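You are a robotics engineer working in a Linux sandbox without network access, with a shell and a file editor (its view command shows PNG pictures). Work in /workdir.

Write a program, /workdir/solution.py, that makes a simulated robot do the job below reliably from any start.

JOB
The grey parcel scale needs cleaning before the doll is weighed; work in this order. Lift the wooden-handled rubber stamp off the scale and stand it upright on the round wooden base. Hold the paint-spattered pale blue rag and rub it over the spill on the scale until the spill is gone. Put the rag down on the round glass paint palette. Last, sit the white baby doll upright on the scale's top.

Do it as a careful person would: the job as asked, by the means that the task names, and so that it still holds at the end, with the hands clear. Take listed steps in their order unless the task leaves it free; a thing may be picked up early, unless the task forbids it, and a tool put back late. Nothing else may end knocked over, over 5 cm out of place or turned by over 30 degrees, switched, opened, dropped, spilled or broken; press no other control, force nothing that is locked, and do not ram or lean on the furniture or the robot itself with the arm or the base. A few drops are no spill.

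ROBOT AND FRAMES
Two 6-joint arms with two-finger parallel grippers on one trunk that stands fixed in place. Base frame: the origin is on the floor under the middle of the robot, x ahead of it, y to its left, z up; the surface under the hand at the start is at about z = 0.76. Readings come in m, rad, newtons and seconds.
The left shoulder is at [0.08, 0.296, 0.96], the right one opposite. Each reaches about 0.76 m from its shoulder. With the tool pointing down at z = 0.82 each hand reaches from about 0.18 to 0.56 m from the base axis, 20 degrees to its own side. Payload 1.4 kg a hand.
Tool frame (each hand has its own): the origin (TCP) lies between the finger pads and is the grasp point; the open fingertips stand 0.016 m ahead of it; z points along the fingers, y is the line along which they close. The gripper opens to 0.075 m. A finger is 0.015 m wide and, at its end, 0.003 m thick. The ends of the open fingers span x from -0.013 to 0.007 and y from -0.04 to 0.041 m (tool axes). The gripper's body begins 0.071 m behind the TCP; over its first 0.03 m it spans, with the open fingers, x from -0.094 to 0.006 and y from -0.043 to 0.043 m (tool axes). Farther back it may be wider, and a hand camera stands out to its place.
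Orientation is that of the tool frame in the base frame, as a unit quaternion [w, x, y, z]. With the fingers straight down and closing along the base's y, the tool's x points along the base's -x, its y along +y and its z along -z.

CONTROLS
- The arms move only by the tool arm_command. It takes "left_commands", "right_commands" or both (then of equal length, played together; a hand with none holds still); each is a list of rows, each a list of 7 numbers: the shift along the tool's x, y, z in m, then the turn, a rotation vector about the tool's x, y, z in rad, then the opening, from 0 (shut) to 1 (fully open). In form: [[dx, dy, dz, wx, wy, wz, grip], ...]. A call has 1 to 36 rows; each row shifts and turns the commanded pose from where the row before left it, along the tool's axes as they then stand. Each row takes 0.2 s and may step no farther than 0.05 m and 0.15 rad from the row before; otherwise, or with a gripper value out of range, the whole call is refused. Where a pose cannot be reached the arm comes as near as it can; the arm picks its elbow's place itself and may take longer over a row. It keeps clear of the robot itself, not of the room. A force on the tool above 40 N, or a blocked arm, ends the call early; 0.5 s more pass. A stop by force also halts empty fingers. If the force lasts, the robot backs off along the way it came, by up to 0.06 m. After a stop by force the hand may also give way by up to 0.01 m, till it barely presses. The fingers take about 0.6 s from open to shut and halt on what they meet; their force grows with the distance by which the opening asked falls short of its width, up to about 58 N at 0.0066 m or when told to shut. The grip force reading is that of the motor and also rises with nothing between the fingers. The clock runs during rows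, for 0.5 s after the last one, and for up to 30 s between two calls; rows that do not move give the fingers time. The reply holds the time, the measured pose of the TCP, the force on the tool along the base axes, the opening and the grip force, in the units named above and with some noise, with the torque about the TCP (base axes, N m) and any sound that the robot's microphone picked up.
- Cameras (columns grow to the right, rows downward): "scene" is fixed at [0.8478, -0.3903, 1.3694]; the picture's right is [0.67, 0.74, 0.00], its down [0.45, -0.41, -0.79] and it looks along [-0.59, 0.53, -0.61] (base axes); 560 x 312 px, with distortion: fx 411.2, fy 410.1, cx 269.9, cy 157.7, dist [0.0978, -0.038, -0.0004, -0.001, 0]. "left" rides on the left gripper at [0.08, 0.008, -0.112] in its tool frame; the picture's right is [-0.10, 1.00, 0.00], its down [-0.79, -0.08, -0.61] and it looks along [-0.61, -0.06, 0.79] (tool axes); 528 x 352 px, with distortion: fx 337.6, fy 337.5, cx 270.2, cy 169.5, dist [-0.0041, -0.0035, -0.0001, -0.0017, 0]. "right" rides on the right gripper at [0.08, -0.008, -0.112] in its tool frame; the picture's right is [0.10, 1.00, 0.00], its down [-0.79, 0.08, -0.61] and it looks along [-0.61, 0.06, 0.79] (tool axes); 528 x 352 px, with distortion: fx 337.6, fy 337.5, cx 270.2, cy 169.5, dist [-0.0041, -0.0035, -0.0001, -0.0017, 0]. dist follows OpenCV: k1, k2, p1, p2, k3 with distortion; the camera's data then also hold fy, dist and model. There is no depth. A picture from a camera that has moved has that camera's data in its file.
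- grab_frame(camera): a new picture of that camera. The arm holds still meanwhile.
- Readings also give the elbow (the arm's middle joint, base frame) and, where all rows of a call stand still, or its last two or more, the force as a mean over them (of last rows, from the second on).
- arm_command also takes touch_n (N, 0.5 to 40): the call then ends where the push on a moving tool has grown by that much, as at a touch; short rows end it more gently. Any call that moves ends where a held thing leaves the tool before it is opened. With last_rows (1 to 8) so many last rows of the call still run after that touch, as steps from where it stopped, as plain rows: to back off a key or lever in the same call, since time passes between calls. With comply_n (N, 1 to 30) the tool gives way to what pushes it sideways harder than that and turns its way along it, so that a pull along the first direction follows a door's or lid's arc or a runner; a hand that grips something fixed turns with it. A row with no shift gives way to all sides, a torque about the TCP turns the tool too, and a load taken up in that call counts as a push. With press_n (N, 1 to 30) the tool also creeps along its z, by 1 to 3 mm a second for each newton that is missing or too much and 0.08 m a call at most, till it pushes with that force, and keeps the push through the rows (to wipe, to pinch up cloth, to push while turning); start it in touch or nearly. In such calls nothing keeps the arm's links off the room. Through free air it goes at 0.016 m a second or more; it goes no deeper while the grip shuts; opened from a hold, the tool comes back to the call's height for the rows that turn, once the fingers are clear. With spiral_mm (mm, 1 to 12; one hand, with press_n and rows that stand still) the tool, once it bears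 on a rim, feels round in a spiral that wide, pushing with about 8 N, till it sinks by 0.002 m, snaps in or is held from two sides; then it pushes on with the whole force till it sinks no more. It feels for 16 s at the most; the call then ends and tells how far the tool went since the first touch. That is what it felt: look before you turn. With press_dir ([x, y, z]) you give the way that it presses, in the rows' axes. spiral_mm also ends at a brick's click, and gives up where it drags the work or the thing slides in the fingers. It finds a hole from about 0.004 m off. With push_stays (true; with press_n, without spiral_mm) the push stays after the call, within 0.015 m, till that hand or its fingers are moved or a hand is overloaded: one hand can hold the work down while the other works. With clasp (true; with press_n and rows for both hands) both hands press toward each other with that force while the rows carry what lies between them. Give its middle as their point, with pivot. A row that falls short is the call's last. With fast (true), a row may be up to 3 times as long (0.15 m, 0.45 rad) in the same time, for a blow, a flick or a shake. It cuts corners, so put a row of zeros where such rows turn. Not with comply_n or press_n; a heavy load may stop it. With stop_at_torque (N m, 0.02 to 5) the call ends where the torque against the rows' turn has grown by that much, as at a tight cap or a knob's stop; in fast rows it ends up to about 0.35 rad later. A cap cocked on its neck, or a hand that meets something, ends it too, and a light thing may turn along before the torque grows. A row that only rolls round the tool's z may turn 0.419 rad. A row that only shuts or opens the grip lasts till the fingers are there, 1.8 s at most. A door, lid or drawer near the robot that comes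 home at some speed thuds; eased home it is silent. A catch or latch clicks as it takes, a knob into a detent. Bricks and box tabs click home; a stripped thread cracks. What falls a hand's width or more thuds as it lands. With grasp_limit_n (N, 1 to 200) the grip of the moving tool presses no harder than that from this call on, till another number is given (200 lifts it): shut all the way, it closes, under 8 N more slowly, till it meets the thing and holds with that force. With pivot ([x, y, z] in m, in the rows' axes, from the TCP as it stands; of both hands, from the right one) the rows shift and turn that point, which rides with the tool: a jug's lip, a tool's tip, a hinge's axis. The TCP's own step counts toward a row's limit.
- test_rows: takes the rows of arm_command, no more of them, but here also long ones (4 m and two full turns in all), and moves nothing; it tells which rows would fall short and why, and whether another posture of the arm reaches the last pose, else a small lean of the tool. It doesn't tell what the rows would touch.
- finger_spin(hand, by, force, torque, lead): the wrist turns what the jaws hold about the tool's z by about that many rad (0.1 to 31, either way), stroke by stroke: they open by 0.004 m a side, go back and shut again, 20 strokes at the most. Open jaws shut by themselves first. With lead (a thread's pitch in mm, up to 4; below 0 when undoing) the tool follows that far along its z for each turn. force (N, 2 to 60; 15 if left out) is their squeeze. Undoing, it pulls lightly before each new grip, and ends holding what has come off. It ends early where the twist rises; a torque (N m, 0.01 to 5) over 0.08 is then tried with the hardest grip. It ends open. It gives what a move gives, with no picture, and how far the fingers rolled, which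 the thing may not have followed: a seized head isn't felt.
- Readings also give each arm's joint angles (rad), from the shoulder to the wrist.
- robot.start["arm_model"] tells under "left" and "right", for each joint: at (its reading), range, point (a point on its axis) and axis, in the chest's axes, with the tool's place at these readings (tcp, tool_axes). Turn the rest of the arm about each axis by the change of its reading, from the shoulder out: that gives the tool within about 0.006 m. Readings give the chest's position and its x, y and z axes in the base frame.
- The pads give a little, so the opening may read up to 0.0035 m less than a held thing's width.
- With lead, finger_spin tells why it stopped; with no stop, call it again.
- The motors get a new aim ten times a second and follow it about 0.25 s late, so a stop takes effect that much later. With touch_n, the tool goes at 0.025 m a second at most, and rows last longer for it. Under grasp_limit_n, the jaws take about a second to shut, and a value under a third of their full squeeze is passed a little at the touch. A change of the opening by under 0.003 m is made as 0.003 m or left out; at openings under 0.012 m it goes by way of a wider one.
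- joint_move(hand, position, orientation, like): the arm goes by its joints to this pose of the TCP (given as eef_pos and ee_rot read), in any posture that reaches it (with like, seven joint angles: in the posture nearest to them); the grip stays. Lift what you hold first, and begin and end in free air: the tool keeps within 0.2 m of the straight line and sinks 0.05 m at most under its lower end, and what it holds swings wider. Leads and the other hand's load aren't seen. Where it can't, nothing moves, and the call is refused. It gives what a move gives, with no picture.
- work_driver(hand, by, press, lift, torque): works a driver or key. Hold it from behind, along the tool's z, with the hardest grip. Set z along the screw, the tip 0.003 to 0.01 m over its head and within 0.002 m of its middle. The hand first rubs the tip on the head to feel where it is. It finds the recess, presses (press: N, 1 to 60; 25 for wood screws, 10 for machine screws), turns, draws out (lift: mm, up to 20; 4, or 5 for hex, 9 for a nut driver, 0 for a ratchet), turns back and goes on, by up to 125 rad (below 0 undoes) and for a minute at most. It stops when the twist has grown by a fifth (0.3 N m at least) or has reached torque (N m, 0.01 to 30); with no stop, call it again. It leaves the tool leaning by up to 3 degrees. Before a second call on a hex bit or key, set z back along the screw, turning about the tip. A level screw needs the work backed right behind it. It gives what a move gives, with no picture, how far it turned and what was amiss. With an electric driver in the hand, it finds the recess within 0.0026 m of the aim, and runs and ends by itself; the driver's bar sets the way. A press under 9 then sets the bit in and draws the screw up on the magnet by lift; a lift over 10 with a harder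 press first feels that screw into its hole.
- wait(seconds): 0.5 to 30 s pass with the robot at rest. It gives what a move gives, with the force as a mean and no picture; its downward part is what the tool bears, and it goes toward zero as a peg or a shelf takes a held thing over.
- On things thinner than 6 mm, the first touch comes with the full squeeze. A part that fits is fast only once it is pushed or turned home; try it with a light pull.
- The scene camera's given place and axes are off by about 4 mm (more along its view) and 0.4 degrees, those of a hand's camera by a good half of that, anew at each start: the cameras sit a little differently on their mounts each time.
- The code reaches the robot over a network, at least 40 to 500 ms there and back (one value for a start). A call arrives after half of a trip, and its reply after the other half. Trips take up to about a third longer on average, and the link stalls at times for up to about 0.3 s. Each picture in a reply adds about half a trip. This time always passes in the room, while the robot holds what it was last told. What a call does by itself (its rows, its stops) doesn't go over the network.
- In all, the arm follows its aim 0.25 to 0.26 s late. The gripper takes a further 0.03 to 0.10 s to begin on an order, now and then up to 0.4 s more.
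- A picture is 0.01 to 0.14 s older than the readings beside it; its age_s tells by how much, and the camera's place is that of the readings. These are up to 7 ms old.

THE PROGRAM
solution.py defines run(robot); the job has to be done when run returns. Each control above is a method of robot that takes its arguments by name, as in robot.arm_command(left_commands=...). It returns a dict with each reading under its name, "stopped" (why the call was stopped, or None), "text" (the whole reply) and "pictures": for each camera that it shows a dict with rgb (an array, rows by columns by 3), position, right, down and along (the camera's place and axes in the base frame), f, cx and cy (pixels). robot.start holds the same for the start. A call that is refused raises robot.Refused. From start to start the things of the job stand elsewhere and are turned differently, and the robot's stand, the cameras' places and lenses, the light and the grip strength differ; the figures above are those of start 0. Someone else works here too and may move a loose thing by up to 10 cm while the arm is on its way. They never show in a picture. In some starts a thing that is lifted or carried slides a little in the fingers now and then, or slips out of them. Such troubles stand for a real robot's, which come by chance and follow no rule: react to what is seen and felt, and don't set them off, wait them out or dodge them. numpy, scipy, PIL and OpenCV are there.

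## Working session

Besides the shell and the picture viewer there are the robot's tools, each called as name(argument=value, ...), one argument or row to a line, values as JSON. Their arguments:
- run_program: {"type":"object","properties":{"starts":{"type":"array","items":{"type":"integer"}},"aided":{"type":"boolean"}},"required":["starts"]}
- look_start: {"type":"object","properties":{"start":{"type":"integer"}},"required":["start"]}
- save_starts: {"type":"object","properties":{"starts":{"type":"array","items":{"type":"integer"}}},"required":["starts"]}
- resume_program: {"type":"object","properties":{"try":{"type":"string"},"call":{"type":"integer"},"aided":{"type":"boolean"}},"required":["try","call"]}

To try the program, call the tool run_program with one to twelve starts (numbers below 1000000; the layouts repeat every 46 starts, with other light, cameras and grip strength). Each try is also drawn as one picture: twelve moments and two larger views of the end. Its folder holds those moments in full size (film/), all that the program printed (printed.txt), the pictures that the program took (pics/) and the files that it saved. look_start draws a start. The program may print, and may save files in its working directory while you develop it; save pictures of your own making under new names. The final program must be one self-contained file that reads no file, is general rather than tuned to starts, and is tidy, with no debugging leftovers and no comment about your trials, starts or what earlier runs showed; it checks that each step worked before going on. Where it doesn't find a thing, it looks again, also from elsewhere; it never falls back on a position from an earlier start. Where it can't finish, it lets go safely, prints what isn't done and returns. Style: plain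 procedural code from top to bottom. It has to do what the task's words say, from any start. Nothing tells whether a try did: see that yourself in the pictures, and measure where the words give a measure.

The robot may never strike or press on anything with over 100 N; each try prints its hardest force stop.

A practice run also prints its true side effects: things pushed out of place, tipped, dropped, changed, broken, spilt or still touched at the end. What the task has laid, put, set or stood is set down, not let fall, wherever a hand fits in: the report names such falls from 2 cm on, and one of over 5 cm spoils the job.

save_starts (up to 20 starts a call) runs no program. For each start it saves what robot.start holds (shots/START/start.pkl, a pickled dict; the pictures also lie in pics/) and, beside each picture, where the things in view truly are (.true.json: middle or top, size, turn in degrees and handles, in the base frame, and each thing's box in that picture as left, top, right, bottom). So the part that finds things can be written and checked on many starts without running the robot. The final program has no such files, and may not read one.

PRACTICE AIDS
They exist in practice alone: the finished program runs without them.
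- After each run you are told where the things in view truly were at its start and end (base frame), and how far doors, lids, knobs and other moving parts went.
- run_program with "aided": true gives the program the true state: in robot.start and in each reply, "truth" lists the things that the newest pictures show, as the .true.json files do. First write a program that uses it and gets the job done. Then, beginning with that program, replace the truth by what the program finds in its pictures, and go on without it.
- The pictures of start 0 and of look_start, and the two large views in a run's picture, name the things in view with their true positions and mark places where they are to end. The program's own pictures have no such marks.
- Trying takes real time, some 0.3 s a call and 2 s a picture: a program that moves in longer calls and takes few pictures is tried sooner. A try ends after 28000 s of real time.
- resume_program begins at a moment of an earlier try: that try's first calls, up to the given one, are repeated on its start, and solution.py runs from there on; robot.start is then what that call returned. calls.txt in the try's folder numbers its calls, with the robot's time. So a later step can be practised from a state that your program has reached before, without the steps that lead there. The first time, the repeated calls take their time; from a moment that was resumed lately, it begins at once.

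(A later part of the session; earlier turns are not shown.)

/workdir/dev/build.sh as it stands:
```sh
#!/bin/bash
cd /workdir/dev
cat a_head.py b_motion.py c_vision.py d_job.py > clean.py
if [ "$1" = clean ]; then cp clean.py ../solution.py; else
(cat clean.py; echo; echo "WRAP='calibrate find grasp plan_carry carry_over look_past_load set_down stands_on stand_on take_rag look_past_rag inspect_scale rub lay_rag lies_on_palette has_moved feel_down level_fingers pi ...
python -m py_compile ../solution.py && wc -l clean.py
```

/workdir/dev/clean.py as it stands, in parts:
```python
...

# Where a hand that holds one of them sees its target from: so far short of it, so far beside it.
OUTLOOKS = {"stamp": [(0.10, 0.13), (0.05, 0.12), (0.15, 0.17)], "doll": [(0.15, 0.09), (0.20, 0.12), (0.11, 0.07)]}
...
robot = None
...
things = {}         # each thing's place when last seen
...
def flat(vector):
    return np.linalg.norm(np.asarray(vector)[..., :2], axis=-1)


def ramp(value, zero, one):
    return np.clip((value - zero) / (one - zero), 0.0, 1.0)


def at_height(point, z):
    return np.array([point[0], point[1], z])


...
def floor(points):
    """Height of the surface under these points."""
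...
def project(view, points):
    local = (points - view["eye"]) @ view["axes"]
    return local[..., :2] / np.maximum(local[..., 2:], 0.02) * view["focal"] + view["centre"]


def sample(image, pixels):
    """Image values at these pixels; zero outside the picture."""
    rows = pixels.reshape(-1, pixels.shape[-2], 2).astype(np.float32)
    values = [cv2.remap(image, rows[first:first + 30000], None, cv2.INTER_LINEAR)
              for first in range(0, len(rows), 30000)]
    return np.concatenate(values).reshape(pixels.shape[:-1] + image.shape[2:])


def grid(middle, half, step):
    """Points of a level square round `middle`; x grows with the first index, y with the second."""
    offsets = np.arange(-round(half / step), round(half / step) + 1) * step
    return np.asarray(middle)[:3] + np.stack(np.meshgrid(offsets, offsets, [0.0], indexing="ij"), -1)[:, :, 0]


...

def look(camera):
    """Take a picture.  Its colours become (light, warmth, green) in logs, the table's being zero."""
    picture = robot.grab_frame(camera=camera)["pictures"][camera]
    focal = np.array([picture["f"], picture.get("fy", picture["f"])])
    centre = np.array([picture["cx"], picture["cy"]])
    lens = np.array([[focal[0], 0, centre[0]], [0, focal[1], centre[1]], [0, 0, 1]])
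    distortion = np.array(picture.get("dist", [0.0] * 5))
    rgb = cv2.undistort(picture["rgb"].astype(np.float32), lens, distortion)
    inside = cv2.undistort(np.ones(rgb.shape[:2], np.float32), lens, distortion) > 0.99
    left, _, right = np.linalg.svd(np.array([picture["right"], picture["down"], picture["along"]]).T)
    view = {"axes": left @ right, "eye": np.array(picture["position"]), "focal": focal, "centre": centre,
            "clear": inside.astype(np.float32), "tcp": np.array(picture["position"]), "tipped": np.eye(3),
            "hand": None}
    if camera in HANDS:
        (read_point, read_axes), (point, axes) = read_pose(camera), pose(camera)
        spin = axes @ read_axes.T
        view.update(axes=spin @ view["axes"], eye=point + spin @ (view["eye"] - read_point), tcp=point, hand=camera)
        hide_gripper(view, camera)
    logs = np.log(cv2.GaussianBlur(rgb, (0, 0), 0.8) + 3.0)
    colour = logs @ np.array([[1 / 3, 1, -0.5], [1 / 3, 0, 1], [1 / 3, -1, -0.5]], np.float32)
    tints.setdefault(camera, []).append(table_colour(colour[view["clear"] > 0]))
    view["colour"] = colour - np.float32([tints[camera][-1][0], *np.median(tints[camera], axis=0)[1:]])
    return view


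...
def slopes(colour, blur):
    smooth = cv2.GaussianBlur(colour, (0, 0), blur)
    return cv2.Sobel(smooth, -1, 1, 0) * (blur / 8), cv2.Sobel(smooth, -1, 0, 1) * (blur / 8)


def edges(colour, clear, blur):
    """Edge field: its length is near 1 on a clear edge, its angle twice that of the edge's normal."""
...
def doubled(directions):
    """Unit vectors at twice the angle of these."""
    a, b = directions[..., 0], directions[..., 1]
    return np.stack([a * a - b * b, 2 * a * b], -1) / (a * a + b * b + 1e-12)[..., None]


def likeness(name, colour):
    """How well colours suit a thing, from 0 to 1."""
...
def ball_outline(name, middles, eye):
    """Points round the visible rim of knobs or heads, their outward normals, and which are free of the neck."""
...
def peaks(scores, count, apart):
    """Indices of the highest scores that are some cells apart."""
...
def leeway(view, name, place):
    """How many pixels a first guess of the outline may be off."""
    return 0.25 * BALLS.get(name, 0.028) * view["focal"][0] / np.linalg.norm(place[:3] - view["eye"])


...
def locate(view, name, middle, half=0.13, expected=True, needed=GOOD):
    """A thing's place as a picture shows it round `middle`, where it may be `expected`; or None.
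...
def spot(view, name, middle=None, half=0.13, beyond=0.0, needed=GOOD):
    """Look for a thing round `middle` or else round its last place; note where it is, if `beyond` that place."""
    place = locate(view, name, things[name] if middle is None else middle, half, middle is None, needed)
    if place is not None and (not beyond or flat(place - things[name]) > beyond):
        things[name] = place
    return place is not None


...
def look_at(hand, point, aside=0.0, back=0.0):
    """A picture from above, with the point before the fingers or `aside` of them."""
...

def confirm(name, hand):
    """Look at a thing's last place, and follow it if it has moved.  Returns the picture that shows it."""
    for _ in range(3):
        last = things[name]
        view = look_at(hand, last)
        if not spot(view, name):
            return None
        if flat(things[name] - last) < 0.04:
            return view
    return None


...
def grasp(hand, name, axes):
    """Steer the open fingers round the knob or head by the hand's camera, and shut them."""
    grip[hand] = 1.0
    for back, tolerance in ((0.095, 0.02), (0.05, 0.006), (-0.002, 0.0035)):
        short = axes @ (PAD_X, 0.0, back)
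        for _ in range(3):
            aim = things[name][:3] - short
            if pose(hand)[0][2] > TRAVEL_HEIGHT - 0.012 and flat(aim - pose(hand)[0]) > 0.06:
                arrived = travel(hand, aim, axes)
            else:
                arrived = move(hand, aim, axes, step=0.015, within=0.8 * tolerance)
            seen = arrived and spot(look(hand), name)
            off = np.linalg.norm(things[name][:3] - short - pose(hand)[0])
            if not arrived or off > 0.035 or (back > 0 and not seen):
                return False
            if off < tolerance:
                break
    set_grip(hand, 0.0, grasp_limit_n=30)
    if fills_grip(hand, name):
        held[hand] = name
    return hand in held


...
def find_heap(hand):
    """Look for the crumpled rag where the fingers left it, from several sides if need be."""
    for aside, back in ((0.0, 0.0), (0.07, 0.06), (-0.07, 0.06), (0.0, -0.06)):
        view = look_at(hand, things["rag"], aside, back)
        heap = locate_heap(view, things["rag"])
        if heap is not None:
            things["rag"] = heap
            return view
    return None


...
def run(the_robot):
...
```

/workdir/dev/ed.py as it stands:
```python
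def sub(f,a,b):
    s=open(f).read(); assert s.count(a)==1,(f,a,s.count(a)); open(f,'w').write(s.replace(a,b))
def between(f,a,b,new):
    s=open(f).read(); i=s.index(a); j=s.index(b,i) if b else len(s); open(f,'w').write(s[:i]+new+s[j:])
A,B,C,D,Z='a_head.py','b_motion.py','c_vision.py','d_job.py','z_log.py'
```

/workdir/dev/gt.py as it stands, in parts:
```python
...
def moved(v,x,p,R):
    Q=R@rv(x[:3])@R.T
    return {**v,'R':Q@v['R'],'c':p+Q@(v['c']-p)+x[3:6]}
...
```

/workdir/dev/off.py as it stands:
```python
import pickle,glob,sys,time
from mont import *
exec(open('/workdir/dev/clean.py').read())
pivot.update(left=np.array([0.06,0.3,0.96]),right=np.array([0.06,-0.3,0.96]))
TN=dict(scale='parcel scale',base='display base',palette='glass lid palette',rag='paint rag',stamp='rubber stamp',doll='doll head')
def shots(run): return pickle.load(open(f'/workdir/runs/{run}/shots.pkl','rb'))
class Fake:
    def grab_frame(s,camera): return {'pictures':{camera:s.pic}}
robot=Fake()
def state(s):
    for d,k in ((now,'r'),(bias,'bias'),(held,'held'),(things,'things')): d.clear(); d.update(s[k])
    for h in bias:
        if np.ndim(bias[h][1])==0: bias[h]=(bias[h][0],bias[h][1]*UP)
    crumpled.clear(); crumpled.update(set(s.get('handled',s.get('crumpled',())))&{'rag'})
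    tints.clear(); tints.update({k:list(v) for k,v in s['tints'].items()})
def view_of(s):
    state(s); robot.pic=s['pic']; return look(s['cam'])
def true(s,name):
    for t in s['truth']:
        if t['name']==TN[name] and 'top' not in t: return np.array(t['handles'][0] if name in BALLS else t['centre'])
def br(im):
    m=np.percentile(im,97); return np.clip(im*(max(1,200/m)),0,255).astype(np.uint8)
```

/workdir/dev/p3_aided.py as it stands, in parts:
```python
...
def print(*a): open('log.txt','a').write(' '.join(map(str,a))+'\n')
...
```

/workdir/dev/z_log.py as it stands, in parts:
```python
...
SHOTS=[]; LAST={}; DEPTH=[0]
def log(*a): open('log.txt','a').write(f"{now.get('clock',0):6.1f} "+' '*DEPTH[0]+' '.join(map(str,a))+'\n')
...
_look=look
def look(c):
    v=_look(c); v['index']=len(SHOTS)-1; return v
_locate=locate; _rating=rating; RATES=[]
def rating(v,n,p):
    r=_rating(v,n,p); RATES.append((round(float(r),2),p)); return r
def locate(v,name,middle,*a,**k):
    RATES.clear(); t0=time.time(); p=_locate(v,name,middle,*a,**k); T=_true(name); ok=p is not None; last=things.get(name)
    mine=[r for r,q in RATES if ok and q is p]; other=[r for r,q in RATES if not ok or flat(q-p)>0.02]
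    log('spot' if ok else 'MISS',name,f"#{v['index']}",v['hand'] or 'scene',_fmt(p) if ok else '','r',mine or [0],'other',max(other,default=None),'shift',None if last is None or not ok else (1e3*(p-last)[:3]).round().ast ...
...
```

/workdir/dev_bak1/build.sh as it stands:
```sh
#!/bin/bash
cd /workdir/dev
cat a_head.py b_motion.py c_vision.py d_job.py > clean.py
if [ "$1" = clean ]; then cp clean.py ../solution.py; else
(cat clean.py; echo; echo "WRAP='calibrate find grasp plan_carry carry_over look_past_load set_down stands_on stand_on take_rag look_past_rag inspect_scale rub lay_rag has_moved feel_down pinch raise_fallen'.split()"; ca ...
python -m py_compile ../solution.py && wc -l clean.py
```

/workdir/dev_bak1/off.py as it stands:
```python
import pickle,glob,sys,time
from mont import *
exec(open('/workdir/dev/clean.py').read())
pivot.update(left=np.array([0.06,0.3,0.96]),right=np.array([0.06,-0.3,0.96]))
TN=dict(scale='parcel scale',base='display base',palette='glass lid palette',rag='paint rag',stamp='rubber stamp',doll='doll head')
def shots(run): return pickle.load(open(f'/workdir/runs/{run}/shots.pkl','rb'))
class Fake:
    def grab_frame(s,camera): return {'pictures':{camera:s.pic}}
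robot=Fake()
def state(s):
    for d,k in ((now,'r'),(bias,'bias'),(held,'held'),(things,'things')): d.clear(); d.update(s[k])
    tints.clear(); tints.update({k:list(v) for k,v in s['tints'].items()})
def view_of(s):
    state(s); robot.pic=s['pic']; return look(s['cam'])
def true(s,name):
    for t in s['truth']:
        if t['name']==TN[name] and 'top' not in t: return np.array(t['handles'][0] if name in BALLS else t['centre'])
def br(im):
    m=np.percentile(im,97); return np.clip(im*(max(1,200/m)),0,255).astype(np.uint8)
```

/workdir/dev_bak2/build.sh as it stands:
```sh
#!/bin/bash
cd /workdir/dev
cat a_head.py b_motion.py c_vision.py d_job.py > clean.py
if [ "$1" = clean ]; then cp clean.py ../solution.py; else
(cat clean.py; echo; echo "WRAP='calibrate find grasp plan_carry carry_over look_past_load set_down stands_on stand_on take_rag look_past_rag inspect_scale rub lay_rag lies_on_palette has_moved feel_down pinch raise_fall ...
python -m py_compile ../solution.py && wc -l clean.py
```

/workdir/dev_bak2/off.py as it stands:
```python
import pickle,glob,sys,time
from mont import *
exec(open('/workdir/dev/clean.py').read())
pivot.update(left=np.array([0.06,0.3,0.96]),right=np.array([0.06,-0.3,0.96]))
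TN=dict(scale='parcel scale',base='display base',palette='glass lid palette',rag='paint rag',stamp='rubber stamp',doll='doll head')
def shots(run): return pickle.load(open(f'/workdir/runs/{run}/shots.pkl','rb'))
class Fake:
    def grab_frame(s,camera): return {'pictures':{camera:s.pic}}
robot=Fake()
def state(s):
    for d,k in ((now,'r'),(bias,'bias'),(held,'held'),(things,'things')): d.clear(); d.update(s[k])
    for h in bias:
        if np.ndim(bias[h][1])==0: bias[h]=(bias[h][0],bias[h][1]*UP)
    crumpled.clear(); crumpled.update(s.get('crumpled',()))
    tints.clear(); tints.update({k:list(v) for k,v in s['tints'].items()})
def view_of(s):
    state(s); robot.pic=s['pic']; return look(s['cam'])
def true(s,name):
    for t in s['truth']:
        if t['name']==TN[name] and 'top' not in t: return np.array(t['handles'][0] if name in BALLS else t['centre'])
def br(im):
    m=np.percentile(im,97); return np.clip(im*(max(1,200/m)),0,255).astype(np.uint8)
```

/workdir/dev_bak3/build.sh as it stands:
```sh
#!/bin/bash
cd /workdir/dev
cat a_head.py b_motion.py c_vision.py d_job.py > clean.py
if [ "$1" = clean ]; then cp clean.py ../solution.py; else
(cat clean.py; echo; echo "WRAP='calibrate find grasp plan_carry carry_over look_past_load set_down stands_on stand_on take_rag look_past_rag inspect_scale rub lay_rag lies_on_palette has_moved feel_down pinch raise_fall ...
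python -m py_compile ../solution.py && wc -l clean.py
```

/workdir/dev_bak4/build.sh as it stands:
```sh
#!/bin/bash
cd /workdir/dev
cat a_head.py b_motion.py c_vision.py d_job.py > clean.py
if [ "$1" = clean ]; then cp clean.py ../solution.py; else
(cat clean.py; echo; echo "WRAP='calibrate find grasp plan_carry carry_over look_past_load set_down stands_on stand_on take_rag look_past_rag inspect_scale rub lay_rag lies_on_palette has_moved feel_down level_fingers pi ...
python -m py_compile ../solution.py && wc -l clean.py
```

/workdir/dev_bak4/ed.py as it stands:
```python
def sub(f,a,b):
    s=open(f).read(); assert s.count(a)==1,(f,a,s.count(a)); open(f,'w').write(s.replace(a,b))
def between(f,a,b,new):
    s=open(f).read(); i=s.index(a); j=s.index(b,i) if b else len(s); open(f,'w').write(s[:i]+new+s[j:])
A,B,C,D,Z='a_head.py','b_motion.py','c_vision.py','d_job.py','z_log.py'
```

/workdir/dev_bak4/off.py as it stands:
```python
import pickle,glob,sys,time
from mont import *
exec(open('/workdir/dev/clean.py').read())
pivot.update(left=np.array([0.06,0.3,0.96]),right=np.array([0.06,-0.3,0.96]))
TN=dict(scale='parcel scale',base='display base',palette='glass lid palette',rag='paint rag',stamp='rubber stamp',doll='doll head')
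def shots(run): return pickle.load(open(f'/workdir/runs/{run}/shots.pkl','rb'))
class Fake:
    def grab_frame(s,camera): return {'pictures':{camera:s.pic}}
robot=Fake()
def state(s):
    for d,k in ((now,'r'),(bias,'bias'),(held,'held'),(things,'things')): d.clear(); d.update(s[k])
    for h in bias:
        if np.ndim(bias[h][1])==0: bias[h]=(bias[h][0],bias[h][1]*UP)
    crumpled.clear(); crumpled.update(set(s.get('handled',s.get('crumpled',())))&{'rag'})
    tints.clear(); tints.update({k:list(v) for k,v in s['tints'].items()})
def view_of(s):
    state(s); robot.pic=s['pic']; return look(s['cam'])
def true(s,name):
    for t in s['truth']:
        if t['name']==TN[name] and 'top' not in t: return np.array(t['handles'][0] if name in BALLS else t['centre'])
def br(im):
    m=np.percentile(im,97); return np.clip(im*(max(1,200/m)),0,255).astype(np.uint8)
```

save_starts(
  starts=[3084,3085,3086,3087,3088,3089,3090,3091,3092,3093,3094,3095,3096,3097,3098,3099,3100,3101,3102,3103],
)

```text
shots/3084: start.pkl, pics/000_scene.true.json, pics/000_right.true.json, pics/000_left.true.json
shots/3085: start.pkl, pics/000_scene.true.json, pics/000_right.true.json, pics/000_left.true.json
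shots/3086: start.pkl, pics/000_scene.true.json, pics/000_right.true.json, pics/000_left.true.json
shots/3087: start.pkl, pics/000_scene.true.json, pics/000_right.true.json, pics/000_left.true.json
shots/3088: start.pkl, pics/000_scene.true.json, pics/000_right.true.json, pics/000_left.true.json
shots/3089: start.pkl, pics/000_scene.true.json, pics/000_right.true.json, pics/000_left.true.json
shots/3090: start.pkl, pics/000_scene.true.json, pics/000_right.true.json, pics/000_left.true.json
shots/3091: start.pkl, pics/000_scene.true.json, pics/000_right.true.json, pics/000_left.true.json
shots/3092: start.pkl, pics/000_scene.true.json, pics/000_right.true.json, pics/000_left.true.json
shots/3093: start.pkl, pics/000_scene.true.json, pics/000_right.true.json, pics/000_left.true.json
shots/3094: start.pkl, pics/000_scene.true.json, pics/000_right.true.json, pics/000_left.true.json
shots/3095: start.pkl, pics/000_scene.true.json, pics/000_right.true.json, pics/000_left.true.json
shots/3096: start.pkl, pics/000_scene.true.json, pics/000_right.true.json, pics/000_left.true.json
shots/3097: start.pkl, pics/000_scene.true.json, pics/000_right.true.json, pics/000_left.true.json
shots/3098: start.pkl, pics/000_scene.true.json, pics/000_right.true.json, pics/000_left.true.json
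shots/3099: start.pkl, pics/000_scene.true.json, pics/000_right.true.json, pics/000_left.true.json
shots/3100: start.pkl, pics/000_scene.true.json, pics/000_right.true.json, pics/000_left.true.json
shots/3101: start.pkl, pics/000_scene.true.json, pics/000_right.true.json, pics/000_left.true.json
shots/3102: start.pkl, pics/000_scene.true.json, pics/000_right.true.json, pics/000_left.true.json
shots/3103: start.pkl, pics/000_scene.true.json, pics/000_right.true.json, pics/000_left.true.json
```

save_starts(
  starts=[3104,3105,3106,3107,3108,3109,3110,3111,3112,3113,3114,3115,3116,3117,3118,3119,3120,3121,3122,3123],
)

```text
shots/3104: start.pkl, pics/000_scene.true.json, pics/000_right.true.json, pics/000_left.true.json
shots/3105: start.pkl, pics/000_scene.true.json, pics/000_right.true.json, pics/000_left.true.json
shots/3106: start.pkl, pics/000_scene.true.json, pics/000_right.true.json, pics/000_left.true.json
shots/3107: start.pkl, pics/000_scene.true.json, pics/000_right.true.json, pics/000_left.true.json
shots/3108: start.pkl, pics/000_scene.true.json, pics/000_right.true.json, pics/000_left.true.json
shots/3109: start.pkl, pics/000_scene.true.json, pics/000_right.true.json, pics/000_left.true.json
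shots/3110: start.pkl, pics/000_scene.true.json, pics/000_right.true.json, pics/000_left.true.json
shots/3111: start.pkl, pics/000_scene.true.json, pics/000_right.true.json, pics/000_left.true.json
shots/3112: start.pkl, pics/000_scene.true.json, pics/000_right.true.json, pics/000_left.true.json
shots/3113: start.pkl, pics/000_scene.true.json, pics/000_right.true.json, pics/000_left.true.json
shots/3114: start.pkl, pics/000_scene.true.json, pics/000_right.true.json, pics/000_left.true.json
shots/3115: start.pkl, pics/000_scene.true.json, pics/000_right.true.json, pics/000_left.true.json
shots/3116: start.pkl, pics/000_scene.true.json, pics/000_right.true.json, pics/000_left.true.json
shots/3117: start.pkl, pics/000_scene.true.json, pics/000_right.true.json, pics/000_left.true.json
shots/3118: start.pkl, pics/000_scene.true.json, pics/000_right.true.json, pics/000_left.true.json
shots/3119: start.pkl, pics/000_scene.true.json, pics/000_right.true.json, pics/000_left.true.json
shots/3120: start.pkl, pics/000_scene.true.json, pics/000_right.true.json, pics/000_left.true.json
shots/3121: start.pkl, pics/000_scene.true.json, pics/000_right.true.json, pics/000_left.true.json
shots/3122: start.pkl, pics/000_scene.true.json, pics/000_right.true.json, pics/000_left.true.json
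shots/3123: start.pkl, pics/000_scene.true.json, pics/000_right.true.json, pics/000_left.true.json
```

save_starts(
  starts=[3124,3125,3128,3129,3130,3131,3132,3133,3134,3135,3136,3137,3138,3139,3140,3141,3142,3143,3144,3145],
)

```text
shots/3124: start.pkl, pics/000_scene.true.json, pics/000_right.true.json, pics/000_left.true.json
shots/3125: start.pkl, pics/000_scene.true.json, pics/000_right.true.json, pics/000_left.true.json
shots/3128: start.pkl, pics/000_scene.true.json, pics/000_right.true.json, pics/000_left.true.json
shots/3129: start.pkl, pics/000_scene.true.json, pics/000_right.true.json, pics/000_left.true.json
shots/3130: start.pkl, pics/000_scene.true.json, pics/000_right.true.json, pics/000_left.true.json
shots/3131: start.pkl, pics/000_scene.true.json, pics/000_right.true.json, pics/000_left.true.json
shots/3132: start.pkl, pics/000_scene.true.json, pics/000_right.true.json, pics/000_left.true.json
shots/3133: start.pkl, pics/000_scene.true.json, pics/000_right.true.json, pics/000_left.true.json
shots/3134: start.pkl, pics/000_scene.true.json, pics/000_right.true.json, pics/000_left.true.json
shots/3135: start.pkl, pics/000_scene.true.json, pics/000_right.true.json, pics/000_left.true.json
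shots/3136: start.pkl, pics/000_scene.true.json, pics/000_right.true.json, pics/000_left.true.json
shots/3137: start.pkl, pics/000_scene.true.json, pics/000_right.true.json, pics/000_left.true.json
shots/3138: start.pkl, pics/000_scene.true.json, pics/000_right.true.json, pics/000_left.true.json
shots/3139: start.pkl, pics/000_scene.true.json, pics/000_right.true.json, pics/000_left.true.json
shots/3140: start.pkl, pics/000_scene.true.json, pics/000_right.true.json, pics/000_left.true.json
shots/3141: start.pkl, pics/000_scene.true.json, pics/000_right.true.json, pics/000_left.true.json
shots/3142: start.pkl, pics/000_scene.true.json, pics/000_right.true.json, pics/000_left.true.json
shots/3143: start.pkl, pics/000_scene.true.json, pics/000_right.true.json, pics/000_left.true.json
shots/3144: start.pkl, pics/000_scene.true.json, pics/000_right.true.json, pics/000_left.true.json
shots/3145: start.pkl, pics/000_scene.true.json, pics/000_right.true.json, pics/000_left.true.json
```

save_starts(
  starts=[3146,3147,3148,3149,3150,3151,3152,3153,3154,3155,3156,3157,3158,3159,3160,3161,3162,3163,3164,3165],
)

```text
shots/3146: start.pkl, pics/000_scene.true.json, pics/000_right.true.json, pics/000_left.true.json
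shots/3147: start.pkl, pics/000_scene.true.json, pics/000_right.true.json, pics/000_left.true.json
shots/3148: start.pkl, pics/000_scene.true.json, pics/000_right.true.json, pics/000_left.true.json
shots/3149: start.pkl, pics/000_scene.true.json, pics/000_right.true.json, pics/000_left.true.json
shots/3150: start.pkl, pics/000_scene.true.json, pics/000_right.true.json, pics/000_left.true.json
shots/3151: start.pkl, pics/000_scene.true.json, pics/000_right.true.json, pics/000_left.true.json
shots/3152: start.pkl, pics/000_scene.true.json, pics/000_right.true.json, pics/000_left.true.json
shots/3153: start.pkl, pics/000_scene.true.json, pics/000_right.true.json, pics/000_left.true.json
shots/3154: start.pkl, pics/000_scene.true.json, pics/000_right.true.json, pics/000_left.true.json
shots/3155: start.pkl, pics/000_scene.true.json, pics/000_right.true.json, pics/000_left.true.json
shots/3156: start.pkl, pics/000_scene.true.json, pics/000_right.true.json, pics/000_left.true.json
shots/3157: start.pkl, pics/000_scene.true.json, pics/000_right.true.json, pics/000_left.true.json
shots/3158: start.pkl, pics/000_scene.true.json, pics/000_right.true.json, pics/000_left.true.json
shots/3159: start.pkl, pics/000_scene.true.json, pics/000_right.true.json, pics/000_left.true.json
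shots/3160: start.pkl, pics/000_scene.true.json, pics/000_right.true.json, pics/000_left.true.json
shots/3161: start.pkl, pics/000_scene.true.json, pics/000_right.true.json, pics/000_left.true.json
shots/3162: start.pkl, pics/000_scene.true.json, pics/000_right.true.json, pics/000_left.true.json
shots/3163: start.pkl, pics/000_scene.true.json, pics/000_right.true.json, pics/000_left.true.json
shots/3164: start.pkl, pics/000_scene.true.json, pics/000_right.true.json, pics/000_left.true.json
shots/3165: start.pkl, pics/000_scene.true.json, pics/000_right.true.json, pics/000_left.true.json
```

```bash
cd /workdir; dev/build.sh clean; cat > dev/t_expo.py <<'E'
import glob,cv2,numpy as np
rows=[]
for d in sorted(glob.glob('/workdir/shots/3*')):
    s=int(d.split('/')[-1]); r=[s]
    for cam in ('left','right','scene'):
        i=cv2.imread(f'{d}/pics/000_{cam}.png'); g=i.mean(2)
        r+=[np.percentile(g,75),(i.min(2)>=250).mean()]
    rows.append(r)
R=np.array(rows); print(len(R))
for k,cam in ((1,'left'),(3,'right'),(5,'scene')):
    o=np.argsort(-R[:,k]-100*R[:,k+1])
    print(cam,'bright',[(int(R[i,0]),int(R[i,k]),round(R[i,k+1],2)) for i in o[:8]])
    print(cam,'dark',[(int(R[i,0]),int(R[i,k])) for i in o[::-1][:6]], 'median',np.median(R[:,k]))
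for s in (40,41):
    i=cv2.imread(f'/workdir/runs/034_start{s}/pics/000_right.png'); print(s,np.percentile(i.mean(2),75),(i.min(2)>=250).mean())
E
python dev/t_expo.py
```

```text
1107 clean.py
161
left bright [(3129, 220, np.float64(0.0)), (3016, 214, np.float64(0.02)), (3104, 202, np.float64(0.0)), (3010, 194, np.float64(0.0)), (3038, 190, np.float64(0.0)), (3142, 190, np.float64(0.0)), (3110, 190, np.float64(0.0)), (3060, 189, np.float64(0.0))]
left dark [(3031, 106), (3136, 119), (3017, 122), (3040, 123), (3055, 123), (3146, 127)] median 157.0
right bright [(3016, 236, np.float64(0.15)), (3103, 212, np.float64(0.04)), (3135, 191, np.float64(0.01)), (3051, 187, np.float64(0.02)), (3002, 182, np.float64(0.01)), (3010, 177, np.float64(0.0)), (3074, 176, np.float64(0.01)), (3118, 176, np.float64(0.01))]
right dark [(3163, 117), (3032, 124), (3100, 125), (3151, 126), (3141, 127), (3063, 128)] median 150.0
scene bright [(3164, 197, np.float64(0.01)), (3082, 194, np.float64(0.04)), (3139, 182, np.float64(0.01)), (3112, 180, np.float64(0.01)), (3069, 178, np.float64(0.0)), (3135, 177, np.float64(0.0)), (3148, 174, np.float64(0.0)), (3143, 174, np.float64(0.0))]
scene dark [(3017, 118), (3146, 119), (3099, 122), (3042, 123), (3072, 125), (3067, 129)] median 152.0
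40 250.0 0.19300426136363635
41 200.66666666666666 0.015625
```

```bash
cd /workdir/dev; nproc; ls ../runs/*/shots.pkl | awk -F/ '{print $3}' | grep -E '^0(29|30|33|35)' | tr '\n' ' '; cat > t_burn.py <<'E'
exec(open('/workdir/dev/off.py').read())
import multiprocessing as mp, copy
cv2.setNumThreads(1)
extra=sys.argv[2] if len(sys.argv)>2 else None
if extra: exec(open(extra).read())
FR=float(sys.argv[1])
def job(run):
    S=shots(run); out=[]
    for i,s in enumerate(S):
        if s['cam']!='right' or 'doll' in s['held'] or 'doll' not in s['things'] or not s['tag'].endswith(('find','grasp')): continue
        state(s)
        T=true(s,'doll')
        if T is None or flat(T-things['doll'][:3])>0.03: continue
        if 'stamp' in s['held']: continue
        v=view_of(s); px=project(v,T)
        if not(30<px[0]<500 and 20<px[1]<260) or sample(v['clear'],px[None,None])[0,0]<0.9: continue
        if flat(T-v['tcp'])>0.13: continue
        ref=locate(v,'doll',things['doll'])
        if ref is None and not run.startswith('035'): continue
        if ref is None: ref=things['doll']
        s2=dict(s); pic=dict(s['pic']); rgb=pic['rgb'].astype(np.float32)
        if not run.startswith('035'):
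            g=252/np.percentile(rgb.min(2),100*(1-FR)); pic['rgb']=np.clip(rgb*max(g,1),0,255).astype(np.uint8)
        s2['pic']=pic; v=view_of(s2)
        p=locate(v,'doll',things['doll'])
        out.append((run,i,s['tag'],float(np.linalg.norm(T-v['tcp'])),None if p is None else (p-ref)[:3]))
    return out
runs=[r.split('/')[-2] for r in sorted(glob.glob('/workdir/runs/0[23][935]_*/shots.pkl')) if r.split('/')[-2][:3] in('029','033','035')]
with mp.Pool() as P: R=sum(P.map(job,runs),[])
for nm,sel in (('synthetic',[r for r in R if not r[0].startswith('035')]),('start40',[r for r in R if r[0].startswith('035')])):
  for lo,hi in ((0,0.03),(0.03,0.075),(0.075,0.11),(0.11,1)):
    Q=[r for r in sel if lo<=r[3]<hi]; E=np.array([np.linalg.norm(r[4]) for r in Q if r[4] is not None])*1e3
    if Q: print(nm,lo,hi,'n',len(Q),'found',len(E),'err50/90/max',np.percentile(E,[50,90,100]).round(1) if len(E) else '', '>10mm',(E>10).sum())
E
time python t_burn.py 0.1; python t_burn.py 0.25
```

```text
2
029_start2761 029_start2762 029_start2764 029_start2766 029_start2767 029_start2769 029_start2771 029_start2772 029_start2774 029_start2776 029_start2778 029_start2779 030_start20 030_start21 030_start22 030_start23 030_start24 030_start25 030_start26 030_start27 030_start28 030_start29 030_start30 030_start31 033_start121 033_start2807 033_start2813 033_start2822 033_start2824 033_start29 033_start68 033_start75 035_start40 synthetic 0 0.03 n 37 found 36 err50/90/max [ 0.5  4.1 24.3] >10mm 2
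synthetic 0.03 0.075 n 30 found 29 err50/90/max [1.4 6.1 7.7] >10mm 0
synthetic 0.075 0.11 n 20 found 18 err50/90/max [0.5 6.3 9.2] >10mm 0
synthetic 0.11 1 n 54 found 36 err50/90/max [0.7 6.7 7.8] >10mm 0
start40 0.03 0.075 n 3 found 1 err50/90/max [0. 0. 0.] >10mm 0
start40 0.075 0.11 n 4 found 2 err50/90/max [0. 0. 0.] >10mm 0
start40 0.11 1 n 10 found 6 err50/90/max [0. 0. 0.] >10mm 0
synthetic 0 0.03 n 37 found 37 err50/90/max [ 1.  9. 24.] >10mm 4
synthetic 0.03 0.075 n 30 found 20 err50/90/max [ 2.5  8.  10. ] >10mm 0
synthetic 0.075 0.11 n 20 found 10 err50/90/max [0.5 1.6 1.7] >10mm 0
synthetic 0.11 1 n 54 found 2 err50/90/max [15.3 20.  21.2] >10mm 1
start40 0.03 0.075 n 3 found 1 err50/90/max [0. 0. 0.] >10mm 0
start40 0.075 0.11 n 4 found 2 err50/90/max [0. 0. 0.] >10mm 0
start40 0.11 1 n 10 found 6 err50/90/max [0. 0. 0.] >10mm 0
real	2m27.769s
user	3m40.190s
sys	0m15.297s
```

```bash
cd /workdir/dev; cp -r /workdir/dev /tmp/dev_before_burn 2>/dev/null; cat > x_blind.py <<'E'
_look0=look
def look(c):
    v=_look0(c); pic=robot.pic
    lens = np.array([[v['focal'][0], 0, v['centre'][0]], [0, v['focal'][1], v['centre'][1]], [0, 0, 1]])
    rgb=cv2.undistort(pic['rgb'].astype(np.float32),lens,np.array(pic.get('dist',[0.]*5)))
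    v['burnt']=cv2.erode((cv2.blur(rgb.min(2),(3,3))>244).astype(np.float32),np.ones((7,7)))
    return v
WB=0.35
def ball_guesses(view, name, middle, half):
    level = grid(at_height(middle, STANDS[name]), half, BALLS[name] / 7)
    level += floor(level)[..., None] * UP
    filled = likeness(name, view["colour"]) * view["clear"]
    guesses = []
    for lift in (-0.008, 0.0, 0.008) if view["hand"] else (0.0,):
        cells = level + lift * UP
        middles = project(view, cells)
        likely = sample(cv2.blur(filled, (15, 15)), middles) > 0.25
        if not likely.any():
            continue
        points, _, free = ball_outline(name, cells[likely], view["eye"])
        pixels = project(view, points)
        outward = pixels - middles[likely][:, None]
        field = edges(view["colour"], view["clear"], max(1.0, np.percentile(flat(outward), 75) / 14))
        evidence = (sample(field, pixels) * doubled(outward)).sum(-1)
        scores = np.zeros(likely.shape)
        w=free*(1-(1-WB)*sample(view['burnt'],pixels))
        scores[likely] = (evidence * w).sum(-1) / w.sum(-1) * sample(filled, pixels - 0.3 * outward).mean(-1)
        guesses += [(scores[at], np.append(cells[at], 0.0)) for at in peaks(scores, 3, 7)]
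    return guesses
def rating(view, name, place):
    pixels, normals, free = rim(view, name, place)
    seen = free & (sample(view["clear"], pixels) > 0.9)
    blind= seen&(sample(view['burnt'],pixels)>0.5); seen&=~blind
    if seen.sum() < 0.25 * free.sum():
        return 0.0
    blur = max(1.0, leeway(view, name, place) / 5)
    sharp = (sample(edges(view["colour"], view["clear"], blur), pixels) * doubled(normals)).sum(-1)
    lines = pixels + np.multiply.outer((-0.7 * blur, 0, 0.7 * blur), normals)
    across, down = (sample(slope, lines) for slope in slopes(view["colour"], blur))
    square = ((across * normals[:, :1] + down * normals[:, 1:]) ** 2).sum(-1)
    askew = ((across * normals[:, 1:] - down * normals[:, :1]) ** 2).sum(-1)
    aligned = (square / (square + 4 * askew + 0.36 * FAINT_EDGE ** 2)).max(0)
    middle = project(view, place[:3])
    within = middle + np.multiply.outer((0.3, 0.6, 0.85), pixels - middle)
    clear = sample(view["clear"], within)
    filling = (likeness(name, sample(view["colour"], within)) * clear).sum() / (clear.sum() + 1)
    return (0.83 * (aligned - 0.4) + 0.8 * sharp)[seen].sum() / (seen.sum() + WB*0.5*blind.sum()+ 0.05 * free.sum()) * ramp(filling, 0, 0.7)
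E
python t_burn.py 0.1 x_blind.py; python t_burn.py 0.25 x_blind.py
```

```text
synthetic 0 0.03 n 37 found 36 err50/90/max [ 0.5  2.8 24.3] >10mm 1
synthetic 0.03 0.075 n 30 found 29 err50/90/max [1.4 5.4 7.7] >10mm 0
synthetic 0.075 0.11 n 20 found 19 err50/90/max [0.5 2.3 9.2] >10mm 0
synthetic 0.11 1 n 54 found 40 err50/90/max [ 0.7  7.3 10.3] >10mm 1
start40 0.03 0.075 n 3 found 1 err50/90/max [0. 0. 0.] >10mm 0
start40 0.075 0.11 n 4 found 2 err50/90/max [0. 0. 0.] >10mm 0
start40 0.11 1 n 10 found 8 err50/90/max [0. 0. 0.] >10mm 0
synthetic 0 0.03 n 37 found 37 err50/90/max [ 1.   9.1 24. ] >10mm 4
synthetic 0.03 0.075 n 30 found 25 err50/90/max [ 2.6  6.4 10. ] >10mm 0
synthetic 0.075 0.11 n 20 found 15 err50/90/max [ 0.6  5.4 11. ] >10mm 1
synthetic 0.11 1 n 54 found 13 err50/90/max [ 1.4 17.4 22.4] >10mm 2
start40 0.03 0.075 n 3 found 1 err50/90/max [0. 0. 0.] >10mm 0
start40 0.075 0.11 n 4 found 2 err50/90/max [0. 0. 0.] >10mm 0
start40 0.11 1 n 10 found 8 err50/90/max [0. 0. 0.] >10mm 0
```

```bash
cd /workdir/dev; python - <<'E'
exec(open('ed.py').read())
sub(C,'''def look(camera):
    """Take a picture.  Its colours become (light, warmth, green) in logs, the table's being zero."""
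    picture = robot.grab_frame(camera=camera)["pictures"][camera]
''','''def burnt_out(picture):
    return np.mean(picture["rgb"].min(2) >= 250)


def grab(camera):
    """A picture, or the least burnt out of several: the exposure differs from one to the next."""
    pictures = []
    while len(pictures) < 7 and all(burnt_out(picture) > 0.015 for picture in pictures):
        pictures.append(robot.grab_frame(camera=camera)["pictures"][camera])
    return min(pictures, key=burnt_out)


def look(camera):
    """Take a picture.  Its colours become (light, warmth, green) in logs, the table's being zero."""
    picture = grab(camera)
''')
sub(A,'''# Where a hand that holds one''','''# Where an empty hand looks at a thing from: so far beside its usual place, so far short of it.
VIEWPOINTS = ((0.0, 0.0), (0.0, -0.06), (0.07, 0.06), (-0.07, 0.06))
# Where a hand that holds one''')
sub(A,"# Where a hand that holds one of them sees its target from: so far short of it, so far beside it.","# Where a hand with the stamp or the doll sees its target from: so far short of it, so far beside it.")
sub(D,'''def confirm(name, hand):
    """Look at a thing's last place, and follow it if it has moved.  Returns the picture that shows it."""
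    for _ in range(3):
        last = things[name]
        view = look_at(hand, last)
        if not spot(view, name):
            return None
        if flat(things[name] - last) < 0.04:
            return view
    return None
''','''def confirm(name, hand):
    """Look at a thing's last place from several sides, and follow it if it has moved.  Returns the picture."""
    for _ in range(3):
        last = things[name]
        views = (look_at(hand, last, aside, back) for aside, back in VIEWPOINTS)
        view = next((view for view in views if spot(view, name)), None)
        if not view or flat(things[name] - last) < 0.04:
            return view
    return None
''')
sub(D,"    for aside, back in ((0.0, 0.0), (0.07, 0.06), (-0.07, 0.06), (0.0, -0.06)):\n","    for aside, back in VIEWPOINTS:\n")
sub(D,"            seen = arrived and spot(look(hand), name)\n","            seen = arrived and (spot(look(hand), name) or spot(look(hand), name))\n")
sub(Z,'''    v=_look(c); v['index']=len(SHOTS)-1; return v''','''    v=_look(c); v['index']=len(SHOTS)-1; return v
_grab=grab
def grab(c):
    n=len(SHOTS); p=_grab(c); k=len(SHOTS)-n
    SHOTS[n:]=[s for s in SHOTS[n:] if s['pic'] is p]
    if k>1: log('BRACKET',c,k,round(burnt_out(p),3))
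    return p''')
E
./build.sh
```

```text
1120 clean.py
```

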